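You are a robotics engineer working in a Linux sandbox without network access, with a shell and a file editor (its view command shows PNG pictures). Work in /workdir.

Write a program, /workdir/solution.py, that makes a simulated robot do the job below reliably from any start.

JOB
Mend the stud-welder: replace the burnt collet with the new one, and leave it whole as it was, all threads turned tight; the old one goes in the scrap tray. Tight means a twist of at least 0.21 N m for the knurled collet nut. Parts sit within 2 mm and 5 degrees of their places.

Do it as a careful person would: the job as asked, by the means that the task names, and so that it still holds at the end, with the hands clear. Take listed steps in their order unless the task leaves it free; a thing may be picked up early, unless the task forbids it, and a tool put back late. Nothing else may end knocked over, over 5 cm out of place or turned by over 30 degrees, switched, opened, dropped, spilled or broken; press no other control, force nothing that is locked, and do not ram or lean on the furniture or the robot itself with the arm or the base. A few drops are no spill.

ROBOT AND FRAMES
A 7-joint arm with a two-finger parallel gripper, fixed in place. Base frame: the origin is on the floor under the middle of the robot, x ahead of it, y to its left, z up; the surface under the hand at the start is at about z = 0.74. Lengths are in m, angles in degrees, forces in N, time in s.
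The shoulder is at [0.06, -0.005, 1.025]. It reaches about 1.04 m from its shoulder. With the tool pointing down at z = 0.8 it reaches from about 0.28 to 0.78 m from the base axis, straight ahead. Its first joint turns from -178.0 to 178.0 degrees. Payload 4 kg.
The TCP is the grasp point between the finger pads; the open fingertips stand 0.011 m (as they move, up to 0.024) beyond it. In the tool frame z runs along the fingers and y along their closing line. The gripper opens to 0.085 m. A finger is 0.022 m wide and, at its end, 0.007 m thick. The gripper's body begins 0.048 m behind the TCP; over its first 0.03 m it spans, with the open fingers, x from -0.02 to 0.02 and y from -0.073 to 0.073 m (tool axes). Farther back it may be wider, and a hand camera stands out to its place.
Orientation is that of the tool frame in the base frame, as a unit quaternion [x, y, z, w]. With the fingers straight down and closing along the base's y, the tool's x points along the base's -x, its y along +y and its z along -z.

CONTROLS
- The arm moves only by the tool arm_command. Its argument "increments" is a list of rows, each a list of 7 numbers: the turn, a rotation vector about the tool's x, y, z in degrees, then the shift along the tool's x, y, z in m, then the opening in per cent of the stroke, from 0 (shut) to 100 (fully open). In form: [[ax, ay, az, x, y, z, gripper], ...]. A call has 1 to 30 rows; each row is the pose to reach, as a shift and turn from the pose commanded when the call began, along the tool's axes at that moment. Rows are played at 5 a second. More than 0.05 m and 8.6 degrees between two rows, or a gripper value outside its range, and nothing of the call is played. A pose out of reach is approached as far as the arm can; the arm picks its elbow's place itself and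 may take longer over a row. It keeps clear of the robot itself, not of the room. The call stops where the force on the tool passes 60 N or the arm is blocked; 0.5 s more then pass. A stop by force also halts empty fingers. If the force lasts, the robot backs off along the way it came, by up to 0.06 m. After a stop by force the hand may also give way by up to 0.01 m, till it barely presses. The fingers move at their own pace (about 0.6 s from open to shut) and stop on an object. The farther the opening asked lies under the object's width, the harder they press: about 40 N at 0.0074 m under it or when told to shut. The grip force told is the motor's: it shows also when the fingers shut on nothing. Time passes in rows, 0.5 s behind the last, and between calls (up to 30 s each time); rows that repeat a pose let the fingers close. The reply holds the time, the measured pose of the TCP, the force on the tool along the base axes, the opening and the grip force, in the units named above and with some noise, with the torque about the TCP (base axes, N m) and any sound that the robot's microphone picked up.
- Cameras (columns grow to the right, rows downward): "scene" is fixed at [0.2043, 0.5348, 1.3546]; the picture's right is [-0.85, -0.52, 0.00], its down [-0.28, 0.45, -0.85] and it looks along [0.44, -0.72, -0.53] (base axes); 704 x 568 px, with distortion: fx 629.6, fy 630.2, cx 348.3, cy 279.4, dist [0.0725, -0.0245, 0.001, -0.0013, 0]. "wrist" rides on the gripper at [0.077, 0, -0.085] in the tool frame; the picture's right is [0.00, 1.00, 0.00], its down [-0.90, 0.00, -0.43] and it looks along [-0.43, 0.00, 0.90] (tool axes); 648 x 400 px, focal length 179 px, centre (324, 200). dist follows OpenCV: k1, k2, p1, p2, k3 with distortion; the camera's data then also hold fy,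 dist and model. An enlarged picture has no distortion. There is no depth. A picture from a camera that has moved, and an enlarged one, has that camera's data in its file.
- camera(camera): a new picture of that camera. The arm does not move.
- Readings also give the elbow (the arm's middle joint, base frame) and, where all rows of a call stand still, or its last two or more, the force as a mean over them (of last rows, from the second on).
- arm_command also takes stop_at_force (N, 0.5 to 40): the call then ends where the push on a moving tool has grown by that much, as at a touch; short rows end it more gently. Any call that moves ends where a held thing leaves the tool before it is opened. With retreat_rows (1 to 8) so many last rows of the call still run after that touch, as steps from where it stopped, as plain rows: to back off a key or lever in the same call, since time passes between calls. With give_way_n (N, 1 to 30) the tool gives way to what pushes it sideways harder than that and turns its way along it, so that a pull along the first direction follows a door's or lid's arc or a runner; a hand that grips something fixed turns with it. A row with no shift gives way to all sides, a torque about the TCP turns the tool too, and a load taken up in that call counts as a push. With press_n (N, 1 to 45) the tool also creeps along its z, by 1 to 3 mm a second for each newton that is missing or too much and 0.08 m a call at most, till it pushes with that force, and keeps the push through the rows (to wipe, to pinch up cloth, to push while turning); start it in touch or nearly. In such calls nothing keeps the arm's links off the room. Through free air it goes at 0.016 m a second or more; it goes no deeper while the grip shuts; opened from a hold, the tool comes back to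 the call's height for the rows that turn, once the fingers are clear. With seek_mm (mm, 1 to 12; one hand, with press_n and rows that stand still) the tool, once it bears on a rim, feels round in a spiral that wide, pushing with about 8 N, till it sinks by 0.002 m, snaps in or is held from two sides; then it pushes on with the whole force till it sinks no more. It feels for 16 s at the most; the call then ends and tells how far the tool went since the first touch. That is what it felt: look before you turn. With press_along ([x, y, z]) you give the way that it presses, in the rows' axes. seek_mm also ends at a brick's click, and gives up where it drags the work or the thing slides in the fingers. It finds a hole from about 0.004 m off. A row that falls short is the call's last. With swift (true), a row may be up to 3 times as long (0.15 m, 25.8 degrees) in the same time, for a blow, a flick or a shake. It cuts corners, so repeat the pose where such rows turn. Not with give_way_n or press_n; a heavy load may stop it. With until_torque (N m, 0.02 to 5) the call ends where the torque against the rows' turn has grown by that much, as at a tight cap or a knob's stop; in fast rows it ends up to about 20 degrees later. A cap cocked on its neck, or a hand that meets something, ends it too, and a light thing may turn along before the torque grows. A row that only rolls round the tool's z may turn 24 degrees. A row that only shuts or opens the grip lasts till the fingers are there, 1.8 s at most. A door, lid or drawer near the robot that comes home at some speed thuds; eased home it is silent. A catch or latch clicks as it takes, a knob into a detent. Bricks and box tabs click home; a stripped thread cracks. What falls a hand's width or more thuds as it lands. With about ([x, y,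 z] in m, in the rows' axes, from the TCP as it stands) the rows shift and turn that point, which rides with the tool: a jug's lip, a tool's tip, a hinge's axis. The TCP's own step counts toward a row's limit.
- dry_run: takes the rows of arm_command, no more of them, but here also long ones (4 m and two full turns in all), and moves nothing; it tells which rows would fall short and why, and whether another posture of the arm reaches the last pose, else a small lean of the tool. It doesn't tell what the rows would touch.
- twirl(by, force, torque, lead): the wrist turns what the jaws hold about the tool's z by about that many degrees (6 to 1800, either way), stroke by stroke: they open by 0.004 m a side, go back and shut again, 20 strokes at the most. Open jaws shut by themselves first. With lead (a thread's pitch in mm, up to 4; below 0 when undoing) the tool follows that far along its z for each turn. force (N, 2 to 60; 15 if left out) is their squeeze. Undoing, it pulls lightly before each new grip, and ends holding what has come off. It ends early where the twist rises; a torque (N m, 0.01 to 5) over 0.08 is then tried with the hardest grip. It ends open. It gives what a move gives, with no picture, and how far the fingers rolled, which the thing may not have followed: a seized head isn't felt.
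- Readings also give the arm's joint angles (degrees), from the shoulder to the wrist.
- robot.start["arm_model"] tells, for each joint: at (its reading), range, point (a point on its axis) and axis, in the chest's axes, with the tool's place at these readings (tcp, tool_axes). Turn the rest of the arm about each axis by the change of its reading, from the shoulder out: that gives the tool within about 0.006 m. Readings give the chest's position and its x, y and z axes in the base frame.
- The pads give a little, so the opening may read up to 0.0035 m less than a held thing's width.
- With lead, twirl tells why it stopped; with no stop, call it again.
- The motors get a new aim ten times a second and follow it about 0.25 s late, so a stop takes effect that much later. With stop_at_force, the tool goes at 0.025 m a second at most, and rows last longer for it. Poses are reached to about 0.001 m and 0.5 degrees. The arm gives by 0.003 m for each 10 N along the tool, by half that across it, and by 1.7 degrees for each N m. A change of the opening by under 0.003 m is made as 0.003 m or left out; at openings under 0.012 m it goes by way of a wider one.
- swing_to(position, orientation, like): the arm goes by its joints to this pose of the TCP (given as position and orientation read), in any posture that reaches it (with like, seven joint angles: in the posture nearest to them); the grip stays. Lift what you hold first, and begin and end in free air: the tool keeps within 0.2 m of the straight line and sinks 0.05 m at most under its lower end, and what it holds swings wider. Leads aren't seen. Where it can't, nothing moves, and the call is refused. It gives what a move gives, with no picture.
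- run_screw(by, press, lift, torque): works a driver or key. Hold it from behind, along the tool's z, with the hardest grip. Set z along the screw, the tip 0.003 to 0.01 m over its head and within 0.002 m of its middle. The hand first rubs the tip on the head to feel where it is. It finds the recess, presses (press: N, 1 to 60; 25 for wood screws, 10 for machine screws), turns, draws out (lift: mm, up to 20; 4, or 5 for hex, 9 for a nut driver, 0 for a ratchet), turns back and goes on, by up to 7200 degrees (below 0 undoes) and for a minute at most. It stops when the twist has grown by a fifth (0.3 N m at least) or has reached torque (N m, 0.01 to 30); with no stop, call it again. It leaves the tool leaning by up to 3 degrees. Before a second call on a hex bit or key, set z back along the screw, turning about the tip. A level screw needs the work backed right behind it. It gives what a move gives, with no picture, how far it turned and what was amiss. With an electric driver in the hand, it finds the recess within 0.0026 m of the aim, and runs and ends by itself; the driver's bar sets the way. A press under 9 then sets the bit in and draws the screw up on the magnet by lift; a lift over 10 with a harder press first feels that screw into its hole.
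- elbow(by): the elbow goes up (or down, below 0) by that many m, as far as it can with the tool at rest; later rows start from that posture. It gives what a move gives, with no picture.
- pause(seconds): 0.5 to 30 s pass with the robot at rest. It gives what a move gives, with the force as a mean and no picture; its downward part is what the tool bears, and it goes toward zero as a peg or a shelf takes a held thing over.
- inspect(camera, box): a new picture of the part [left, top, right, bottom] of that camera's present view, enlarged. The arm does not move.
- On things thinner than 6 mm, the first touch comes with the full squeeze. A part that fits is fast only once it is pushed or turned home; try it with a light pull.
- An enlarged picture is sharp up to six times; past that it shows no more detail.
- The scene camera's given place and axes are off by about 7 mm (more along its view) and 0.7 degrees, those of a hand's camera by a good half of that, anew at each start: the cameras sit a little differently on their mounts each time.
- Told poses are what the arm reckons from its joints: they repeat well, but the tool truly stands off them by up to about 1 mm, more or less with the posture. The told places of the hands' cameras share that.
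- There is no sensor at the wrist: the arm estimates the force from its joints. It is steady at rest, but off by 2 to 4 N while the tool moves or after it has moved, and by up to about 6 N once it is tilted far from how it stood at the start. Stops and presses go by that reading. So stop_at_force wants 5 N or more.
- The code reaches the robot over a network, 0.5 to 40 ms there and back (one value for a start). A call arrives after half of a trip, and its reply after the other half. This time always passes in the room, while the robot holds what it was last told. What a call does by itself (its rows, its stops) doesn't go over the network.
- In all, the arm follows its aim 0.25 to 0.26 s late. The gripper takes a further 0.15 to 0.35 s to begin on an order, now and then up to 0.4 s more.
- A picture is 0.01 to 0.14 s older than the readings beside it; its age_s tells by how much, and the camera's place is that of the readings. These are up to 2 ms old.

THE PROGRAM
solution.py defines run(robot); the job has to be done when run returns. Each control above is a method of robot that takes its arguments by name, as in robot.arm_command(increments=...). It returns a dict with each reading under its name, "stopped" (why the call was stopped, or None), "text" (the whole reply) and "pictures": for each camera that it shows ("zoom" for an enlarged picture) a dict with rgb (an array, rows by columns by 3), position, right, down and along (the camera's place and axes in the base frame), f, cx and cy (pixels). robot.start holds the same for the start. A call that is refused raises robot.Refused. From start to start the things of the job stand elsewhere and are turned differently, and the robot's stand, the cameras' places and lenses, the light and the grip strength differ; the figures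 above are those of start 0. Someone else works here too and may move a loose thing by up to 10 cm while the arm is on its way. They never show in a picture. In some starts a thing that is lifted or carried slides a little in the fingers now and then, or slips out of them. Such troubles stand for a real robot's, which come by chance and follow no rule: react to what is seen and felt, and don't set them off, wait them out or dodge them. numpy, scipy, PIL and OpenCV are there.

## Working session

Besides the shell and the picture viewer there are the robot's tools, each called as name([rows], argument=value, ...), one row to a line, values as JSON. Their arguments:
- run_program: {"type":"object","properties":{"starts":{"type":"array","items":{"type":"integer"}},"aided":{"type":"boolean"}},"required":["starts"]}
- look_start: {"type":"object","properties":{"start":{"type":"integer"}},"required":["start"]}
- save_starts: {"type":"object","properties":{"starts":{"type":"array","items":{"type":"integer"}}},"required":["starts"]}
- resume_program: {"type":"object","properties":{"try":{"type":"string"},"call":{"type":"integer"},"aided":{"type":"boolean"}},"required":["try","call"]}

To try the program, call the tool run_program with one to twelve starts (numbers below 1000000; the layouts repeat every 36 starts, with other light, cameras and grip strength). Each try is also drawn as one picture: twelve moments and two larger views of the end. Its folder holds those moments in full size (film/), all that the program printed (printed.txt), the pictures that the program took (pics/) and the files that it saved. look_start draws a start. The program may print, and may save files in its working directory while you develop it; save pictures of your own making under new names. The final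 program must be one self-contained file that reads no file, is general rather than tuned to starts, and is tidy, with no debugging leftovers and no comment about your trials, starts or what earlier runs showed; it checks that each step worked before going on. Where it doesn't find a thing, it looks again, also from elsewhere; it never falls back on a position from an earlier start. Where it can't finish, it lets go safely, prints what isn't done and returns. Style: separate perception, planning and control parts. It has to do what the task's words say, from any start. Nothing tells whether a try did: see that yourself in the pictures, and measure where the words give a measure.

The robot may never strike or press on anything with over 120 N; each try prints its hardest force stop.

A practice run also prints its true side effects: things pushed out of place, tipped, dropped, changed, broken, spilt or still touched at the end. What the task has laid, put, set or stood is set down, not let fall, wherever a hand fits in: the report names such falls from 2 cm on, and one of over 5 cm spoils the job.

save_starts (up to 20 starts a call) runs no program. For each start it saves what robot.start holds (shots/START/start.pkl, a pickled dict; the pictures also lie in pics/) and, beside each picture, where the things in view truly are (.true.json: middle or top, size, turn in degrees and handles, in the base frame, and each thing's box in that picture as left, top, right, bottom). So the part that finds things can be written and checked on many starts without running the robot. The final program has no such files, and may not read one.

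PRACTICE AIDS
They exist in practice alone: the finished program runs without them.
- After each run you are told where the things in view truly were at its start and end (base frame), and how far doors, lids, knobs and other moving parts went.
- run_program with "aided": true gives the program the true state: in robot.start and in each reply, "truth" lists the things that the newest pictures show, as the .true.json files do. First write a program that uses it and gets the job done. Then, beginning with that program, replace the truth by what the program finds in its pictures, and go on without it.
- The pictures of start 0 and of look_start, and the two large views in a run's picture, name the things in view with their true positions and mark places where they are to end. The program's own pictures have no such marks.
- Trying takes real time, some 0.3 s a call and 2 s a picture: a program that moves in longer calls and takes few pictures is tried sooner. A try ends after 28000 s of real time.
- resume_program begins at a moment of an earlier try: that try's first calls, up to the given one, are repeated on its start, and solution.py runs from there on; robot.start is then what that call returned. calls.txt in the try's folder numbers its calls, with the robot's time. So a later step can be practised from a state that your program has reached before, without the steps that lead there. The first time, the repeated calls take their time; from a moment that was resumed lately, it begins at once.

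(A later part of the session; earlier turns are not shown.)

```bash
cd /workdir && cat src/50_planning.py
```

```text
# ======================================================================================================
# Planning
# ======================================================================================================

class Scene:
    """What is known of the workplace."""

    def __init__(self):
        self.bench = self.welder = self.tray = None
        self.parts = {}         # the poses of the parts that rest somewhere
        self.lost = {}          # the last known poses of those that have to be looked for

    def seat(self, part):
        return self.welder.shifted(part.seat * UP)

    def on_spindle(self, part):
        return part in self.parts and flat_distance(self.parts[part].p, self.welder.p) < 4 * MM

    def is_seated(self, part, above=0.0, margin=3 * MM):
        """Whether a part is upright on the welder, no farther above its seat than given."""
        if not self.on_spindle(part):
            return False
        pose = self.parts[part]
        return pose.lean < 4 and -2 * MM < pose.p[2] - self.seat(part).p[2] < above + margin

    def in_tray(self, part):
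        corners = self.tray.undo(part.at(self.parts[part]).corners())
        return np.all(abs(corners.mean(0)[:2]) < TRAY_SIZE / 2 * MM) and corners[:, 2].min() < TRAY_RIM / 2 * MM

    def can_rest(self, part, pose):
        """Whether a part at this pose has something to rest on."""
        body = part.at(pose)
        return self.bench.bears(body) or any(other.distance(body.skin()).min() < 4 * MM for other in self.bodies(part))

    def lose(self, part, pose):
        self.parts.pop(part, None)
        self.lost[part] = pose

    def bodies(self, without=None, welder=WELDER_BARE):
        return [Body(welder, self.welder)] + [part.at(pose) for part, pose in self.parts.items() if part is not without]

    def obstacles(self, without=None):
        """Points on all that the hand has to keep off, and where a part that was lost over the welder may stick."""
        fixed = [Body(WELDER_BARE, self.welder)] + ([Body(TRAY, self.tray)] if self.tray else [])
        bodies = fixed + self.bodies(without)[1:]
        for part, pose in self.lost.items():
            if flat_distance(pose.p, self.welder.p) < 0.1:
                bodies.append(part.at(self.welder.shifted((part.entry + 0.01) * UP)))
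        return np.vstack([self.bench.points(fixed), *(body.skin() for body in bodies)])


@dataclass
class Held:
    """A part in the hand, with its pose in the tool's frame."""
    part: Part
    grip: Grip
    pose: Pose

    @classmethod
    def between_pads(cls, part, grip, pose):
        """The part after the pads have closed on it, which centres it and brings it square to them."""
        if grip.line is None:
            squaring = np.cross(pose.axis, unit(pose.axis * (1, 0, 1)))
        else:
            line = pose.R @ grip.line
            squaring = np.cross(line, Y_AXIS * np.sign(line[1]))
        middle = pose.apply(grip.at)
        return cls(part, grip, pose.turned(turn_about(np.degrees(squaring)), middle).shifted(-middle[1] * Y_AXIS))

    @property
    def slant(self):
        """The tool's tilt at which the part is upright."""
        return tilt_that_raises(self.pose.axis)

    def resting_tilts(self):
        """Lists (lean of the part, tilt of the tool) at which it can be set down, the most upright first."""
        if abs(self.pose.axis[1]) > 0.7:
            options = {(90, 0.0 if self.part.is_round else wrap(tilt_that_raises(self.pose.R[:, 0]), 180))}
        else:
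            options = {(lean, round(wrap(self.slant + side * lean), 3)) for lean in self.part.leans for side in SIDES}
        return sorted((lean, tilt) for lean, tilt in options if TILT_RANGE[0] <= tilt <= TILT_RANGE[1])

    def regrips_needed(self):
        """How often the part has to be set down before it can go on the welder; None if it can't be set down."""
        if self.grip is self.part.grip and abs(self.slant) <= SEATING_TILT:
            return 0
        options = self.resting_tilts()
        return 1 + round(options[0][0] / 90) if options else None

    def tool_to_seat(self, point, yaw):
        """The tool's pose that has the part upright with its underside at a point."""
        tool = tool_pose(point, yaw, self.slant)
        return tool.shifted(-tool.R @ self.pose.p)

    def tool_to_rest(self, point, yaw, tilt):
        """The tool's pose that has the part resting on a level, with its middle over a point of it."""
        tool = tool_pose(point, yaw, tilt)
        corners = self.part.at(tool @ self.pose).corners()
        return tool.shifted(point - at_height((corners.min(0) + corners.max(0)) / 2, corners[:, 2].min()))


# ---- the arm's reach ---------------------------------------------------------------------------------

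SHOULDER = np.array([0.06, -0.005, 1.025])
FARTHEST = 0.88     # over the bench from the shoulder, for anything that the hand is to take
UPPER_ARM, FOREARM, WRIST_TO_TCP, FULL_STRETCH = 0.421, 0.314, 0.3095, 0.729
FINGERS_DOWN = np.diag([1.0, -1.0, -1.0])
TILT_RANGE = (-36, 70)      # of the tool near the bench; below 0 the camera goes down
SEATING_TILT = 16           # the most with which the hand fits between the welder's legs

Posture = namedtuple("Posture", "stretch twist bend roll")


def tool_pose(point, yaw, tilt=0.0):
    """Fingers down with the camera toward yaw, then tilted about their closing line."""
    return Pose(point, turn("z", yaw) @ FINGERS_DOWN @ turn("y", tilt))


def untilted(tool):
    return tool_pose(tool.p, tool.yaw)


def tilt_that_raises(vector):
    """The tool's tilt at which a vector, given along the tool's axes, points up."""
    return bearing((-vector[2], vector[0]))


def high_pose(heading, roll):
    """A pose far above everything on the bench."""
    return tool_pose(at_height(SHOULDER, 1.06) + turn("z", heading) @ [0.48, 0, 0], heading + roll)


def azimuth(point):
    return bearing(point - SHOULDER)


def wrist_from_shoulder(tool):
    return tool.p - WRIST_TO_TCP * tool.axis - SHOULDER


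def posture(tool):
    """With the elbow up: the arm's stretch, the forearm's twist, the wrist's bend, and its roll (0: camera outward)."""
    wrist = wrist_from_shoulder(tool)
    stretch, elbow_hinge = np.linalg.norm(wrist), unit(np.cross(UP, wrist))
    droop = np.arccos(np.clip((FOREARM ** 2 + stretch ** 2 - UPPER_ARM ** 2) / (2 * FOREARM * stretch), -1, 1))
    forearm = Rotation.from_rotvec(droop * elbow_hinge).apply(wrist)
    hinge = np.cross(forearm, tool.axis)
    x, y, _ = hinge @ tool.R
    return Posture(stretch, angle_between(elbow_hinge, hinge), angle_between(forearm, tool.axis), bearing((-y, x)))


def in_reach(tool):
    stretch, twist, bend, roll = posture(tool)
    return 0.3 < stretch < FULL_STRETCH and twist < 95 and 25 < bend < 110 and abs(roll) < 152


def headroom(tool):
    """How far the tool can rise before the arm is at full stretch."""
    wrist = wrist_from_shoulder(tool)
    return np.sqrt(max(FULL_STRETCH ** 2 - wrist[0] ** 2 - wrist[1] ** 2, 0)) - wrist[2]


def tool_angles(tool):
    """Yaw, pitch and bank of the tool, with the yaw counted as the wrist has to wind to it."""
    angles = Rotation.from_matrix(tool.R @ FINGERS_DOWN).as_euler("ZYX", degrees=True)
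    wound = bearing(wrist_from_shoulder(tool)) + posture(tool).roll
    angles[0] = wound + wrap(angles[0] - wound)
    return angles


def line_between(start, goal, step=0.02, angle_step=8.0):
    """The poses that lead from start to goal in short steps, without start."""
    a, b = tool_angles(start), tool_angles(goal)
    count = int(np.ceil(max(np.linalg.norm(goal.p - start.p) / step, np.linalg.norm(b - a) / angle_step, 1e-3)))
    shares = np.arange(1, count + 1)[:, None] / count
    turns = Rotation.from_euler("ZYX", a + shares * (b - a), degrees=True).as_matrix()
    return [Pose(p, R @ FINGERS_DOWN) for p, R in zip(start.p + shares * (goal.p - start.p), turns)]


def path_through(start, goals, step, angle_step=8.4):
    return [pose for a, b in zip((start, *goals), goals) for pose in line_between(a, b, step, angle_step)]


def winding(start, goal):
    return abs(tool_angles(goal)[0] - tool_angles(start)[0])


def is_easy(tool):
    """Whether the wrist can pass through a pose without being straightened, wrung or folded too far."""
    _, twist, bend, _ = posture(tool)
    return twist < 105 and 18 < bend < 114


# ---- room for the hand -------------------------------------------------------------------------------

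class Space:
    """The room that the hand, at one opening and with what it holds, has among the obstacles."""
    PLENTY = 0.03

    def __init__(self, obstacles, opening, held=None):
        self.obstacles = obstacles
        self.bodies = [Body(HAND_BACK, ORIGIN), Body(fingers(opening), ORIGIN)]
        self.bodies += [held.part.at(held.pose)] if held else []
        self.corners = np.vstack([body.corners() for body in self.bodies])
        self.low, self.high = self.corners.min(0) - self.PLENTY, self.corners.max(0) + self.PLENTY

    def clearance(self, tool):
        near = tool.undo(self.obstacles)
        near = near[np.all((near > self.low) & (near < self.high), axis=1)]
        return min(body.distance(near).min(initial=self.PLENTY) for body in self.bodies)

    def lowest(self, tool):
        return tool.apply(self.corners)[:, 2].min()

    def in_view(self, tool):
        """The bodies that ride with the tool before its camera."""
        return [Body(body.shape, tool @ body.pose) for body in self.bodies[1:]]

    def lifted_clear(self, tool, margin=0.02):
        """The tool's pose, raised if need be till it has this margin to everything."""
        tool = tool.shifted(max(0.0, BENCH + margin - self.lowest(tool)) * UP)
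        while (gap := self.clearance(tool)) < margin:
            tool = tool.shifted(max(margin - gap, 5 * MM) * UP)
        return tool


def plan_routes(space, start, goal):
    """Yields ways to a goal that the wrist can follow: the direct one, then one with the fingers down on the way."""
    for stops in ([goal], [untilted(start), untilted(goal), goal]):
        route = over_obstacles(space, [start] + path_through(start, stops, 0.02)) + [goal]
        if all(is_easy(tool) for tool in route[3:]):
            yield route


def over_obstacles(space, line):
    """The line of poses, raised no higher than it takes to clear everything and any standing part."""
    ends = [line[0].p[2], line[-1].p[2]]
    needed = np.array([space.lifted_clear(Pose(at_height(tool.p, min(ends)), tool.R)).p[2] for tool in line])
    wished = np.maximum(needed, [tool.p[2] + BENCH + 0.06 - space.lowest(tool) for tool in line])
    wished[[0, -1]] = np.maximum(wished[[0, -1]], ends)
    places = np.array([tool.p[:2] for tool in line])
    ramps = (wished - np.linalg.norm(places[:, None] - places, axis=2)).max(axis=1)
    ceiling = [tool.p[2] + headroom(tool) for tool in line]
    heights = np.maximum(ndimage.maximum_filter1d(needed, 3), np.minimum(ramps, ceiling))
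    return [Pose(at_height(tool.p, z), tool.R) for tool, z in zip(line, heights)]


def viewpoint(space, target, roll, offset):
    """A pose with the target at offset (along the tool's axes), or as near to that as reach and room allow."""
    tool = tool_pose(target, azimuth(target) + roll)
    tool = tool.shifted(-tool.R @ offset)
    inward = unit(at_height(SHOULDER - target, 0))
    for pull in np.arange(0, 0.31, 0.03):
        pose = space.lifted_clear(tool.shifted(pull * inward), 0.025)
        if in_reach(pose):
            return pose
    return None


def plan_viewpoints(space, screens, target, radius, height, start):
    """Yields poses from which the hand's camera sees the surroundings of a target well, each from another side."""
    points = target + grid([-radius, 0, radius], [-radius, 0, radius], [0.0])
    options, sights = [], []
    for roll, ahead in product(range(-150, 151, 30), (0.01, 0.06, 0.11)):
        if tool := viewpoint(space, target, roll, np.array([ahead, 0, height])):
            camera = tool @ HAND_CAMERA
            seen = camera.undo(points)
            missed = np.any(abs(seen[:, :2]) > seen[:, 2:] * (1.5, 1.0), axis=1)
            for body in screens + space.in_view(tool):
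                missed |= body.hides(points, camera.p, 0.0)
            sight = camera.p - target
            options.append((6 * missed.mean() + 6 * np.linalg.norm(sight) + 3 * ahead, tool, sight))
    while options:
        costs = [cost + winding(start, tool) / 400 - min([32, *(angle_between(sight, s) for s in sights)]) / 15
                 for cost, tool, sight in options]
        _, start, sight = options.pop(np.argmin(costs))
        sights.append(sight)
        yield start


# ---- taking hold and setting down --------------------------------------------------------------------

@dataclass
class Grasp:
    grip: Grip
    tool: Pose
    opening: float

    @property
    def hover(self):
        return self.tool.shifted(-0.04 * self.tool.axis)

    def holding(self, part, pose):
        return Held.between_pads(part, self.grip, self.tool.inverse() @ pose)


def closing_lines(grip, pose):
    """The lines along which the pads may close on a part, as far as they are fairly level."""
    if grip.line is None:
        level = unit(np.cross(UP, pose.axis)) if 2 < pose.lean < 178 else pose.R[:, 0]
        lines = [turn_about(pose.axis, angle) @ level for angle in range(0, 360, 15)]
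    else:
        lines = [side * pose.R @ grip.line for side in SIDES]
    return [line for line in lines if abs(line[2]) < 0.55]


def grip_pose(grip, pose, line, tilt, floor):
    """The tool's pose that has the pads well round the part, and the fingertips just above the floor."""
    down, tip = unit(line[2] * line - UP), fingertip(grip.width)
    tool = Pose(pose.apply(grip.at), np.column_stack([np.cross(line, down), line, down]) @ turn("y", tilt))
    tool = tool.shifted((PAD_WIDTH / 2 - tip) * tool.axis)
    corners = grid([-PAD_WIDTH / 2, PAD_WIDTH / 2], np.array(SIDES) * (grip.width / 2 + 0.012), [tip])
    return tool.shifted(max(0.0, floor + MM - tool.apply(corners)[:, 2].min()) * UP)


def squeezed_in(grasp, pose):
    """Yields (drawback, grasp): the grasp itself, then narrower, shallower and sidelong ones that still hold."""
    grip, tool = grasp.grip, grasp.tool
    for aside, back, spare in product((0, -7, 7), (0, 3, 6, 9), (20, 7)):
        moved = Pose(tool.apply(np.array([aside, 0, -back]) * MM), tool.R)
        x, _, z = moved.undo(pose.apply(grip.at))
        if abs(x) < PAD_WIDTH / 2 - MM and z < fingertip(grip.width) - 2 * MM:
            yield abs(aside) / 3 + back / 3 + (spare < 10), Grasp(grip, moved, grip.width + spare * MM)


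def rough_grasps(part, pose, start, for_seating):
    """Yields (cost, grasp) for all that is in reach. A part that lies is best taken so that it can be stood up."""
    floor = part.at(pose).underside()
    for grip in part.grips:
        for line, tilt in product(closing_lines(grip, pose), (0, -8, 8, -15, 15, -24, 24, -30, -35, 35, 45, 55, 62)):
            grasp = Grasp(grip, grip_pose(grip, pose, line, tilt, floor), grip.width)
            held = grasp.holding(part, pose)
            regrips = held.regrips_needed()
            if regrips is not None and in_reach(grasp.tool) and headroom(grasp.tool) > 0.035:
                cost = abs(tilt) / 12 + 8 * abs(line[2]) + 6 * (grip is not part.grip)
                cost += winding(start, grasp.tool) / 400 + max(abs(posture(grasp.tool).roll) - 115, 0) / 20
                if for_seating and regrips:
                    cost += 12 * regrips + abs(held.resting_tilts()[0][1]) / 10
                yield cost, grasp


def plan_grasps(obstacles, part, pose, start, for_seating=True):
    """Yields the ways to take a part that the hand has room for, the best first."""
    obstacles = obstacles[(obstacles[:, 2] > part.at(pose).underside() + 2 * MM)
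                          & (np.linalg.norm(obstacles - pose.p, axis=1) < 0.45)]

    @cache
    def space(grip, opening):
        return Space(np.vstack([obstacles, *(Body([solid], pose).skin() for solid in grip.spares)]), opening)

    def room(grasp):
        tool, shut, opened = grasp.tool, space(grasp.grip, grasp.grip.width), space(grasp.grip, grasp.opening)
        if shut.lowest(tool) < BENCH - MM or shut.clearance(tool) < 0.5 * MM:
            return 0.0
        return min(opened.clearance(stage) for stage in (tool, tool.shifted(-0.02 * tool.axis), grasp.hover))

    ready = []
    for cost, rough in sorted(rough_grasps(part, pose, start, for_seating), key=lambda option: option[0]):
        while ready and ready[0][0] <= cost:
            yield ready.pop(0)[1]
        for drawback, grasp in squeezed_in(rough, pose):
            if (gap := room(grasp)) > MM:
                insort(ready, (cost + drawback + 3 * (1 - gap / Space.PLENTY) ** 3, grasp), key=lambda option: option[0])
                break
    yield from (grasp for _, grasp in ready)


def yaws_from(start):
    return [start.yaw + turned for turned in sorted(range(-180, 180, 15), key=abs)]


def plan_parkings(scene, held, start):
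    """Yields tool poses that set the held part down, as upright as they can, on open bench near the welder."""
    obstacles = scene.obstacles()
    space = Space(obstacles, held.grip.width + 0.02, held)
    radius = np.linalg.norm(held.part.at(ORIGIN).corners()[:, :2], axis=1).max()
    cells, room = scene.bench.cells[::4, ::4], scene.bench.room(scene.bodies())[::4, ::4] - radius
    merit = (np.minimum(room, 0.075) - 0.1 * np.linalg.norm(cells - scene.welder.p, axis=2)
             - 0.4 * np.maximum(abs(np.linalg.norm((cells - SHOULDER)[..., :2], axis=2) - 0.53) - 0.07, 0))
    spots = cells[room > 0.03][np.argsort(-merit[room > 0.03])][:90:3]
    for choosy, (lean, tilt) in product((True, False), held.resting_tilts() or [(None, 0.0)]):
        for spot, yaw in product(spots, yaws_from(start)):
            tool = held.tool_to_rest(spot, yaw, tilt)
            if in_reach(tool) and headroom(tool) > 0.08 and space.clearance(tool) > 0.02:
                if not (choosy and lean) or can_stand_up(obstacles, held.part, tool @ held.pose, tool):
                    yield tool


def can_stand_up(obstacles, part, pose, start):
    """Whether a part that lies at this pose can be taken so that it can be set down upright."""
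    grasp = next(plan_grasps(obstacles, part, pose, start), None)
    return grasp and grasp.holding(part, pose).regrips_needed() <= 1


def plan_scrappings(scene, held, start):
    """Yields tool poses that set the held part down in the middle of the tray."""
    space = Space(scene.obstacles(), held.grip.width + 0.02)
    tilts = sorted((tilt for _, tilt in held.resting_tilts()), key=abs) + [0.0]
    for tilt, yaw in product(tilts, yaws_from(start)):
        tool = held.tool_to_rest(scene.tray.p + TRAY_FLOOR * MM * UP, yaw, tilt)
        if in_reach(tool) and headroom(tool) > 0.05 and space.clearance(tool.shifted(0.012 * UP)) > 0.008:
            yield tool


def seating_yaw(welder, held=None):
    """The tool's yaw that has the fingers close across the line of the welder's legs."""
    if held and not held.part.is_round:
        return welder.yaw - (tool_pose(welder.p, 0, held.slant) @ held.pose).yaw
    tilt = held.slant if held else 0.0
    poses = [tool_pose(welder.p + 0.15 * UP, welder.yaw + 90 * side, tilt) for side in SIDES]
    return min(poses, key=lambda tool: abs(posture(tool).roll)).yaw
```

```bash
cd /workdir && cat src/60_control.py src/70_looking.py
```

```text
# ======================================================================================================
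# Control
# ======================================================================================================

class Arm:
    """Moves the tool along poses in the base frame, and keeps track of what the hand holds."""

    def __init__(self, robot, scene):
        self.robot, self.scene = robot, scene
        self.held, self.sounds = None, []
        self._read(robot.start)
        self.aim, self.opening = self.pose, FULLY_OPEN

    def _read(self, reply):
        self.pose = Pose(reply["position"], Rotation.from_quat(reply["orientation"]).as_matrix())
        self.width, self.stopped, self.joints = reply["grip_width"], reply["stopped"] or "", reply["joint angles"]
        self.sounds.append(str(reply.get("heard") or ""))
        if self.held and (self.width < self.held.grip.width - 6 * MM or "left the tool" in self.stopped):
            self._lose_part()

    def _lose_part(self):
        held, self.held = self.held, None
        self.scene.lose(held.part, self.pose @ held.pose)
        self._read(self.robot.pause(seconds=3))
        self.aim = self.pose
        raise Mishap(f"the {held.part.name} slipped out of the fingers")

    def _rows(self, poses):
        """The poses as rows, with turns that wind on past half a circle."""
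        rows, turned = [], np.zeros(3)
        for pose in poses:
            short = self.aim.turn_to(pose)
            long = short * (1 - 360 / max(np.linalg.norm(short), 1e-9))
            turned = min(short, long, key=lambda vector: np.linalg.norm(vector - turned))
            rows.append([*map(float, turned), *map(float, self.aim.undo(pose.p)), 100 * self.opening / FULLY_OPEN])
        return rows

    def _command(self, poses, **options):
        self._read(self.robot.arm_command(increments=self._rows(poses), **options))

    def _can_follow(self, poses):
        rows = self._rows(path_through(self.aim, poses, 0.03))
        picked = np.unique(np.linspace(0, len(rows) - 1, 30).round().astype(int))
        return "would fall short" not in self.robot.dry_run(increments=[rows[i] for i in picked])

    def _play(self, poses, **options):
        """Runs through the poses, one a row. Tells whether a touch ended that early."""
        for first in range(0, len(poses), 30):
            chunk = poses[first:first + 30]
            self._command(chunk, **options)
            if self.stopped and "stop_at_force" in options:
                way = unit(chunk[-1].p - self.aim.p)
                self.aim = self.aim.shifted(way * np.dot(way, self.pose.p - self.aim.p))
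                return True
            self.aim = chunk[-1]
            astray = np.linalg.norm(self.pose.p - self.aim.p) > 8 * MM or max(abs(self.aim.turn_to(self.pose))) > 5
            if self.stopped or astray and not options:
                self.aim = self.pose
                raise Mishap(f"the arm fell short ({self.stopped or 'out of reach'})")
        return False

    def move(self, *goals, step=0.03):
        self._play(path_through(self.aim, goals, step) + [goals[-1]])

    def rise(self, by, step=0.03):
        self.move(self.aim.shifted(float(np.clip(headroom(self.aim), 0, by)) * UP), step=step)

    def travel(self, goal, opening=None, onward=()):
        """Goes to a pose round everything that is known to be in the way, if the arm can get there and on to the
        onward poses. Tells whether it went."""
        opening = self.opening if self.held or opening is None else opening
        routes = plan_routes(Space(self.scene.obstacles(), max(opening, self.width), self.held), self.aim, goal)
        route = next((route for route in routes if self._can_follow([*route, *onward])), None)
        if route is None:
            return False
        if opening != self.opening and route[0].p[2] > self.aim.p[2] + 5 * MM:
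            self.move(route.pop(0))
        self.opening = opening
        self.move(*route)
        if abs(self.joints[6] - posture(self.aim).roll) > 12:
            self._read(self.robot.elbow(by=0.2))
        self._trim_aim()
        return True

    def _trim_aim(self):
        """In free air the tool scatters about its true aim, so each landing corrects the reckoned aim a little."""
        turned = turn_about(self.aim.turn_to(self.pose), 0.25)
        self.aim = Pose(0.75 * self.aim.p + 0.25 * self.pose.p, self.aim.R @ turned)

    def feel_to(self, point, force=7.0):
        """Goes gently toward a point. Tells whether it touched something on the way."""
        count = max(1, int(np.ceil(np.linalg.norm(point - self.aim.p) / (2.5 * MM))))
        poses = [Pose(p, self.aim.R) for p in np.linspace(self.aim.p, point, count + 1)[1:]]
        return self._play(poses, stop_at_force=force)

    def set_opening(self, opening):
        self.opening = opening
        self._play([self.aim] * 2)

    def press(self, force, seconds):
        """Pushes along the tool, and draws back into free air. The aim creeps on in a push, so it is read anew."""
        self._command([self.aim] * int(5 * seconds), press_n=force)
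        self._command([self.aim.shifted(-back * self.aim.axis) for back in np.linspace(0.005, 0.03, 6)])
        self._read(self.robot.pause(seconds=0.5))
        self.aim = self.pose

    def swing_to(self, goal):
        """Takes up the elbow-up posture that the planning counts on."""
        like = [azimuth(goal.p), 20, 0, 80, 0, 80, posture(goal).roll]
        orientation = Rotation.from_matrix(goal.R).as_quat()
        self._read(self.robot.swing_to(position=goal.p.tolist(), orientation=orientation.tolist(), like=like))
        self.aim = self.pose

    def untangle(self):
        """Turns the wrist back, high above the bench, if it has gone over to its other side."""
        if abs(self.joints[4]) > 125 or self.joints[5] < 0:
            goal = high_pose(azimuth(self.aim.p), -90)
            self.rise(goal.p[2] - self.aim.p[2])
            self.swing_to(goal)

    def screw_in(self, degrees, torque):
        """One stroke of the wrist with the jaws closing by themselves. Tells whether the torque was reached."""
        self._read(self.robot.twirl(by=degrees, force=20, torque=torque, lead=THREAD_PITCH / MM))
        self.aim, self.opening = self.pose, self.width
        return "rose to the torque" in self.stopped


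class Eyes:
    """Takes the hand's camera to where it sees what is wanted, and enters what it finds in the scene."""

    def __init__(self, robot, arm, scene):
        self.robot, self.arm, self.scene = robot, arm, scene
        self.calibration, self.overviews = Calibration(), []
        self.lens = View(robot.start["pictures"]["wrist"], self.calibration)

    def _view(self, picture):
        return View(picture, self.calibration, [Body(fingers(self.arm.width), self.arm.pose)])

    def overview(self):
        return self._view(self.robot.camera(camera="wrist")["pictures"]["wrist"])

    def close_up(self, point, radius):
        """An enlarged picture of what lies within radius of a point."""
        seen = (self.arm.pose @ HAND_CAMERA @ self.calibration.pose()).undo(point)
        depth, size = max(seen[2], 0.02), self.lens.size
        half = size / size[1] * np.clip(self.lens.f * radius / depth, size[1] / 12, size[1] / 2)
        middle = np.clip(self.lens.centre + self.lens.f * seen[:2] / depth, half, size - half)
        box = [int(round(edge)) for edge in (*(middle - half), *(middle + half))]
        return self._view(self.robot.inspect(camera="wrist", box=box)["pictures"]["zoom"])

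    def _viewpoints(self, target, radius, height, count, without=None):
        """Goes to so many viewpoints in turn."""
        arm = self.arm
        space = Space(self.scene.obstacles(), arm.width if arm.held else FULLY_OPEN, arm.held)
        screens = [body for body in self.scene.bodies(without) if body.distance(target) > 0]
        planned = islice(plan_viewpoints(space, screens, target, radius, height, arm.aim), count + 4)
        return islice((tool for tool in planned if arm.travel(tool, FULLY_OPEN)), count)

    # ---- the workplace

    def survey(self):
        """Finds the welder from high above, maps the bench round it, and measures it from close by."""
        def look_from(heading, roll):
            self.arm.move(high_pose(heading, roll))
            self.overviews.append(self.overview())
            return self.overviews[-1]

        self.arm.swing_to(high_pose(0, -90))
        self.calibration.learn_bench([self.lens, look_from(0, -90)])
        welder = spot_welder(self.overviews[-1:])
        for heading, roll in ((-40, -90), (-80, -90), (-40, 90), (0, 90), (40, 90), (80, 90), (40, -90)):
            welder = welder or spot_welder([look_from(heading, roll)])
        if welder is None:
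            raise GiveUp("the welder is nowhere to be seen")
        toward_room = wrap(welder.yaw + 90 - azimuth(welder.p)) > 0
        for heading, roll in ((38, -90), (20, 0), (0, 90), (-25, 90)):
            look_from(azimuth(welder.p) + (heading if toward_room else -heading), roll if toward_room else -roll)
        self._enter_welder(welder)
        self._enter_welder(self._measure_welder(welder))

    def _enter_welder(self, welder):
        self.scene.welder = welder
        self.scene.parts = {part: self.scene.seat(part) for part in STACK}
        self.scene.bench = BenchMap(self.overviews)

    def _measure_welder(self, welder):
        """Fits the welder's pose, and the camera's true place on the hand, to close-ups from all round."""
        space, views = Space(self.scene.obstacles(), FULLY_OPEN), []
        for roll, offset in ((120, (0.03, 0, 0.06)), (85, (0.06, 0.04, 0.05)), (35, (0, -0.03, 0.07)),
                             (-20, (0.05, 0.04, 0.05)), (-80, (0.06, -0.04, 0.08)), (-115, (-0.01, 0.02, 0.05))):
            tool = viewpoint(space, welder.apply(0.15 * UP), roll, np.array(offset))
            if not (tool and self.arm.travel(tool, FULLY_OPEN)):
                continue
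            views.append(self.close_up(welder.apply(0.1 * UP), 0.085))
            if len(views) == 1:
                poses = [welder.spun(half + yaw) for half in (0, 180) for yaw in spaced(6, 2)]
                welder = best_matches(views, WELDER, poses, grid(spaced(0.024, 0.002), spaced(0.024, 0.002), [0.0]))[0][1]
            fit = fit_edges(views, WELDER.at(welder), [0.01, 0.01, 0, 0, 0, 0.05], calibration=self.calibration,
                            reaches=(12, 8, 5, 3, 2, 2))
            welder = fit.pose
        if len(views) < 4 or fit.support < SURE:
            raise Mishap("the close-ups of the welder don't agree")
        return welder

    def find_tray(self):
        scene = self.scene
        known = scene.bodies()[:1]
        if scene.tray is None:
            scene.tray = next(filter(None, (spot_tray(view, known) for view in self.overviews)), None)
        for target, height in product([pose.p for pose in (scene.tray, scene.welder) if pose], (0.17, 0.27)):
            for _ in self._viewpoints(target + 0.03 * UP, 0.09, height, 2):
                if tray := spot_tray(self.overview(), known):
                    scene.tray = tray
                    return
        raise Mishap("the scrap tray is nowhere to be seen")

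    # ---- the parts

    def find(self, part):
        """Looks for a part where it should be, then wherever else its colour shows. Returns its pose."""
        scene, tried = self.scene, []
        if expected := scene.parts.get(part):
            if self._examine(part, expected.apply(part.mark), expected):
                return scene.parts[part]
            scene.lose(part, expected)
        for spot in self._leads(part):
            if all(flat_distance(spot, other) > 0.02 for other in tried):
                tried.append(spot)
                if self._examine(part, spot):
                    return scene.parts[part]
        raise Mishap(f"the {part.name} is nowhere to be seen")

    def _leads(self, part):
        """Yields spots at which a lost part may be, and looks farther and farther afield for more."""
        scene, last = self.scene, self.scene.lost.get(part)
        near = at_height((last or scene.welder).p, BENCH + 0.02)

        def spots(view):
            found = [spot for spot in likely_spots(view, part, scene.bodies(part, WELDER_WORKS))
                     if flat_distance(spot, scene.welder.p) < 0.12 or flat_distance(spot, SHOULDER) < FARTHEST
                     and scene.bench.may_hold_a_part(view.on_level(view.project(spot), BENCH))]
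            return sorted(found, key=lambda spot: flat_distance(spot, near))[:4]

        if last is None:
            for view in self.overviews:
                yield from spots(view)
        elif flat_distance(near, scene.welder.p) < 0.03:
            yield scene.seat(part).apply(part.mark)
        for _ in self._viewpoints(near, 0.1, 0.2, 4):
            yield from spots(self._map_overview())
        yield scene.welder.apply(0.07 * UP)
        for heading, roll in ((0, -90), (-35, 0), (-70, -90), (-35, 90), (0, 90), (35, 0), (70, 90), (35, -90)):
            if self.arm.travel(high_pose(0.5 * azimuth(scene.welder.p) + heading, roll), FULLY_OPEN):
                yield from spots(self._map_overview())

    def _map_overview(self):
        view = self.overview()
        self.scene.bench.carve(view)
        return view

    def _examine(self, part, spot, expected=None):
        """Takes close-ups of a spot, more of them if in doubt, and enters the part in the scene if they show it."""
        scene, views, fit = self.scene, [], NO_FIT
        radius = (0.04 if expected else 0.06) if part.is_round else 0.08
        guesses = [expected] if expected else [scene.seat(part)] * (flat_distance(spot, scene.welder.p) < 0.04)
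        for _ in self._viewpoints(spot, radius / 2, 0.085, 4, part):
            views.append(self.close_up(spot, radius))
            if len(views) > 1:
                fit = locate(views, part, spot, scene.bodies(part), guesses)
                if not POSSIBLE < fit.support < SURE:
                    break
                spot, guesses = fit.pose.apply(part.mark), guesses + [fit.pose]
        if fit.support < LIKELY or not scene.can_rest(part, fit.pose):
            return False
        pose, last = fit.pose, scene.lost.pop(part, expected)
        if last and not part.is_round and abs(wrap(pose.yaw - last.yaw)) > 90:
            pose = pose.spun(180)
        scene.parts[part] = pose
        for view in views:
            scene.bench.carve(view, [part.at(pose)])
        return True

    def confirm(self, part):
        """Checks that the part is between the open fingers, and returns its pose."""
        pose = self.scene.parts[part]
        view = self.close_up(pose.apply(part.mark), 0.035)
        found = locate_again(view, part, pose, self.scene.bodies(part))
        if found is None:
            self.scene.lose(part, pose)
            raise Mishap(f"the {part.name} is no longer where it was")
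        return found

    def look_in_hand(self, over_welder=False):
        """Measures how the held part sits in the fingers and, over the welder, where the welder is from here."""
        arm, scene = self.arm, self.scene
        part, pose = arm.held.part, arm.pose @ arm.held.pose
        view = self.close_up(pose.p + 0.005 * UP, 0.042)
        if found := locate_in_hand(view, part, pose, arm.pose):
            arm.held = replace(arm.held, pose=arm.pose.inverse() @ found)
        if over_welder:
            others = scene.bodies()[1:] + [part.at(found or pose)]
            fit = fit_edges([view], scene.bodies()[0], [0.5 * MM, 0.5 * MM, 0, 0, 0, 0], others=others)
            if fit.support > POSSIBLE:
                scene.welder = fit.pose
```

```bash
cd /workdir && cat src/80_handling.py src/90_job.py
```

```text
class Handler:
    """Takes parts, sets them down, and works the welder's thread and snap fit."""
    STROKE = 100            # of the wrist between the welder's legs
    TIGHT = 0.35            # N m, with a margin over what the nut asks for the noise of the reading
    NUDGES = [np.zeros(3)] + [turn("z", angle) @ [radius, 0, 0] for radius in (0.8 * MM, 1.6 * MM)
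                              for angle in (0, 180, 90, 270, 45, 225, 135, 315)]

    def __init__(self, arm, eyes, scene):
        self.arm, self.eyes, self.scene = arm, eyes, scene

    def fetch(self, part, for_seating=True):
        """Ends with the part in the hand; for seating, in a grip that can hold it upright over the welder."""
        arm = self.arm
        for _ in range(5):
            if arm.held is None:
                self._pick(part, for_seating)
            if not for_seating or arm.held.regrips_needed() == 0:
                return
            self.park()
        raise Mishap(f"the {part.name} won't stand upright")

    def _pick(self, part, for_seating):
        arm, scene = self.arm, self.scene
        pose = scene.parts[part] if scene.on_spindle(part) else self.eyes.find(part)
        if part is NUT and scene.is_seated(NUT, THREAD_LENGTH):
            grip, pose = NUT.grip, self._unscrew()
        else:
            grasps = islice(plan_grasps(scene.obstacles(part), part, pose, arm.aim, for_seating), 30)
            grip, pose = self._reach_round(part, grasps)
            self._shut_on(part, grip)
        arm.held = Held.between_pads(part, grip, arm.pose.inverse() @ pose)
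        del scene.parts[part]
        arm.rise(0.025, step=3 * MM)

    def _reach_round(self, part, grasps):
        """Brings the open fingers round a part, in the first grasp that the arm reaches. Returns that one's grip,
        and the part's pose as seen from there."""
        arm = self.arm
        grasp = next((grasp for grasp in grasps if arm.travel(grasp.hover, grasp.opening, [grasp.tool])), None)
        if grasp is None:
            self.scene.lose(part, self.scene.parts[part])
            raise Mishap(f"the hand can't get at the {part.name}")
        if arm.feel_to(grasp.tool.p, 8.0):
            if np.linalg.norm(arm.pose.p - grasp.tool.p) > 3 * MM:
                self.scene.lose(part, self.scene.parts[part])
                raise Mishap(f"the fingers met something on their way to the {part.name}")
            arm.rise(0.7 * MM)
        return grasp.grip, self.eyes.confirm(part)

    def _shut_on(self, part, grip):
        self.arm.set_opening(0.0)
        if not -4 * MM < self.arm.width - grip.width < 2.5 * MM:
            self.arm.set_opening(min(max(self.arm.width, grip.width) + 0.01, FULLY_OPEN))
            self.scene.lose(part, self.scene.parts[part])
            raise Mishap(f"the fingers missed the {part.name}")

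    def _release(self):
        arm = self.arm
        held, arm.held = arm.held, None
        self.scene.parts[held.part] = arm.pose @ held.pose
        arm.set_opening(held.grip.width + 0.012)

    def _height_over(self, level):
        return self.arm.held.part.at(self.arm.pose @ self.arm.held.pose).underside() - level

    def _lower_onto(self, level):
        """Lowers the held part till it bears on something. Returns how far above the level that is."""
        self.arm.feel_to(self.arm.aim.p - (self._height_over(level) + 0.02) * UP)
        return self._height_over(level)

    def _set_down(self, options, level):
        arm = self.arm
        if not any(arm.travel(tool.shifted(0.03 * UP), onward=[tool]) for tool in islice(options, 30)):
            raise Mishap(f"the hand finds no way to set the {arm.held.part.name} down")
        self.eyes.look_in_hand()
        if self._lower_onto(level) > 3 * MM:
            self.eyes.look_in_hand()
            if self._lower_onto(level) > 6 * MM:
                self.scene.bench.block(arm.held.part.at(arm.pose @ arm.held.pose))
                raise Mishap(f"something is in the way under the {arm.held.part.name}")
        self._release()
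        arm.rise(0.04)

    def park(self):
        self._set_down(plan_parkings(self.scene, self.arm.held, self.arm.aim), BENCH)

    def put_in_tray(self):
        self._set_down(plan_scrappings(self.scene, self.arm.held, self.arm.aim), BENCH + TRAY_FLOOR * MM)

    def slip_on(self, above_seat=0.0):
        """Lowers the held part onto the welder, feeling for the way if it meets a rim, and lets go there."""
        arm, scene, part = self.arm, self.scene, self.arm.held.part
        yaw, level = seating_yaw(scene.welder, arm.held), scene.seat(part).p[2] + above_seat
        if not arm.travel(arm.held.tool_to_seat(scene.welder.p + (part.entry + 0.022) * UP, yaw)):
            self.park()
            raise Mishap(f"the hand can't bring the {part.name} over the welder")
        self.eyes.look_in_hand(over_welder=True)
        if arm.held.regrips_needed() != 0:
            raise Mishap(f"the {part.name} has turned in the fingers")
        height = scene.welder.p[2] + part.entry + 0.006
        for nudge in self.NUDGES:
            tool = arm.held.tool_to_seat(at_height(scene.welder.p + nudge, height), yaw)
            arm.move(Pose(at_height(arm.aim.p, tool.p[2]), arm.aim.R) if nudge.any() else tool, tool, step=0.01)
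            gap = self._lower_onto(level)
            if gap > 2.5 * MM and not nudge.any():
                self.eyes.look_in_hand()
                gap = self._height_over(level)
            if gap <= 2.5 * MM:
                self._release()
                return
            height = level + gap + 3 * MM
        arm.rise(scene.welder.p[2] + part.entry + 0.02 - level - gap, step=5 * MM)
        self.park()
        raise Mishap(f"the {part.name} won't go on")

    # ---- the nut's thread

    def _nut_grip(self, turned):
        """The tool round the nut, wherever on its thread that is, turned anticlockwise from between the legs."""
        point = self.scene.seat(NUT).p + (THREAD_LENGTH + MM + fingertip(NUT.grip.width)) * UP
        return tool_pose(point, seating_yaw(self.scene.welder) + turned)

    def _unscrew(self):
        """Undoes the nut stroke by stroke, till it follows a light pull. Returns its pose, held."""
        arm, half, pull = self.arm, self.STROKE / 2, 3 * MM
        self._reach_round(NUT, [Grasp(NUT.grip, self._nut_grip(0), NUT.grip.width + 0.01)])
        for _ in range(int(1.6 * THREAD_LENGTH / THREAD_PITCH * 360 / self.STROKE)):
            arm.move(self._nut_grip(-half))
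            self._shut_on(NUT, NUT.grip)
            arm.move(self._nut_grip(half).shifted(THREAD_PITCH * self.STROKE / 360 * UP))
            before = arm.pose.p[2]
            arm.rise(pull, step=MM)
            risen = arm.pose.p[2] - before
            if risen > 0.65 * pull:
                arm.rise(0.004, step=MM)
                arm.move(Pose(arm.aim.p, self._nut_grip(0).R))
                return self.scene.seat(NUT).shifted((THREAD_LENGTH + arm.pose.p[2] - before) * UP)
            arm.move(self._nut_grip(half))
            arm.set_opening(NUT.grip.width + 0.008)
        raise GiveUp("the nut doesn't come off")

    def screw_down(self):
        """Runs the nut down its thread till two strokes in a row end at the full torque."""
        arm, at_torque = self.arm, 0
        for _ in range(int(2 * THREAD_LENGTH / THREAD_PITCH * 360 / self.STROKE)):
            arm.opening = NUT.grip.width + 0.008
            arm.move(self._nut_grip(self.STROKE / 2))
            at_torque = at_torque + 1 if arm.screw_in(self.STROKE, self.TIGHT) else 0
            if at_torque == 2:
                arm.move(self._nut_grip(0))
                self.scene.parts[NUT] = self.scene.seat(NUT)
                return
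        arm.move(self._nut_grip(0))
        self.scene.lose(NUT, self.scene.parts[NUT])
        raise Mishap("the nut doesn't get tight")

    # ---- the foot's snap fit

    def press_foot(self):
        """Pushes the foot home with the fingertips on the rim of its shroud."""
        arm, opening = self.arm, 0.02
        rim = FOOT.at(self.scene.seat(FOOT)).corners()[:, 2].max()
        tool = tool_pose(at_height(self.scene.welder.p, rim + fingertip(opening)), arm.aim.yaw)
        arm.move(Pose(at_height(arm.aim.p, tool.p[2] + 0.015), arm.aim.R), tool.shifted(0.015 * UP))
        arm.set_opening(opening)
        if not arm.feel_to(tool.p - 4 * MM * UP) or arm.pose.p[2] > tool.p[2] + 5 * MM:
            raise Mishap("the gun foot isn't on its pins")
        arm.press(36.0, seconds=2)


# ======================================================================================================
# The job
# ======================================================================================================

class Job:
    ATTEMPTS = 5

    def __init__(self, robot):
        self.robot, self.scene = robot, Scene()
        self.arm = Arm(robot, self.scene)
        self.eyes = Eyes(robot, self.arm, self.scene)
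        self.hands = Handler(self.arm, self.eyes, self.scene)

    def steps(self):
        return [("find the welder", self.eyes.survey),
                ("find the scrap tray", self.eyes.find_tray),
                ("find the new collet", lambda: self.eyes.find(NEW_COLLET)),
                ("take the gun foot off", lambda: self.take_off(FOOT)),
                ("take the spatter guard off", lambda: self.take_off(GUARD)),
                ("unscrew the collet nut", lambda: self.take_off(NUT)),
                ("put the burnt collet in the scrap tray", self.scrap),
                ("fit the new collet", lambda: self.put_on(NEW_COLLET)),
                ("screw the collet nut on tight", lambda: self.put_on(NUT)),
                ("fit the spatter guard", lambda: self.put_on(GUARD)),
                ("fit the gun foot", lambda: self.put_on(FOOT))]

    def run(self):
        steps = self.steps()
        try:
            while steps:
                self.persist(steps[0][1])
                print("Done:", steps.pop(0)[0])
        except (GiveUp, Mishap, self.robot.Refused) as trouble:
            print(f"Stopping, as {trouble}. Not done:", "; ".join(name for name, _ in steps))
        self.withdraw()

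    def persist(self, step):
        """Runs a step till it works. Each one goes on from whatever state a mishap has left."""
        for _ in range(self.ATTEMPTS):
            try:
                return step()
            except Mishap as mishap:
                print(f"Trying again, as {mishap}")
                self.back_off()
        raise GiveUp("one step failed again and again")

    def back_off(self):
        try:
            self.arm.rise(0.03, step=5 * MM)
            self.arm.untangle()
        except Mishap as mishap:
            print(f"While backing off, {mishap}")

    def take_off(self, part):
        self.hands.fetch(part, for_seating=False)
        self.hands.park()

    def scrap(self):
        if not self.is_scrapped():
            self.hands.fetch(BURNT_COLLET, for_seating=False)
            self.eyes.find_tray()
            self.hands.put_in_tray()
            if not self.is_scrapped():
                raise Mishap("the burnt collet isn't in the tray")

    def is_scrapped(self):
        if self.arm.held or self.scene.on_spindle(BURNT_COLLET):
            return False
        self.eyes.find(BURNT_COLLET)
        self.eyes.find_tray()
        return self.scene.in_tray(BURNT_COLLET)

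    def put_on(self, part):
        loose_at = THREAD_LENGTH if part is NUT else 0.0
        if not self.scene.is_seated(part, loose_at):
            self.hands.fetch(part)
            self.arm.sounds.clear()
            self.hands.slip_on(loose_at)
        if part is NUT:
            self.hands.screw_down()
        if part is FOOT:
            self.hands.press_foot()
        self.eyes.find(part)
        unheard = part is FOOT and not any("snap" in sound for sound in self.arm.sounds)
        if not self.scene.is_seated(part, margin=(0.6 if unheard else 2) * MM):
            raise Mishap(f"the {part.name} doesn't sit in its place")

    def withdraw(self):
        """Sets down whatever is still held, and takes the hand clear."""
        arm = self.arm
        try:
            if arm.held:
                self.persist(lambda: arm.held and self.hands.park())
            if self.scene.bench:
                arm.travel(tool_pose(at_height(0.35 * SHOULDER + 0.65 * arm.aim.p, 1.03), arm.aim.yaw), FULLY_OPEN)
        except (GiveUp, Mishap, self.robot.Refused) as trouble:
            print(f"The hand isn't clear, as {trouble}")


def run(robot):
    Job(robot).run()
```

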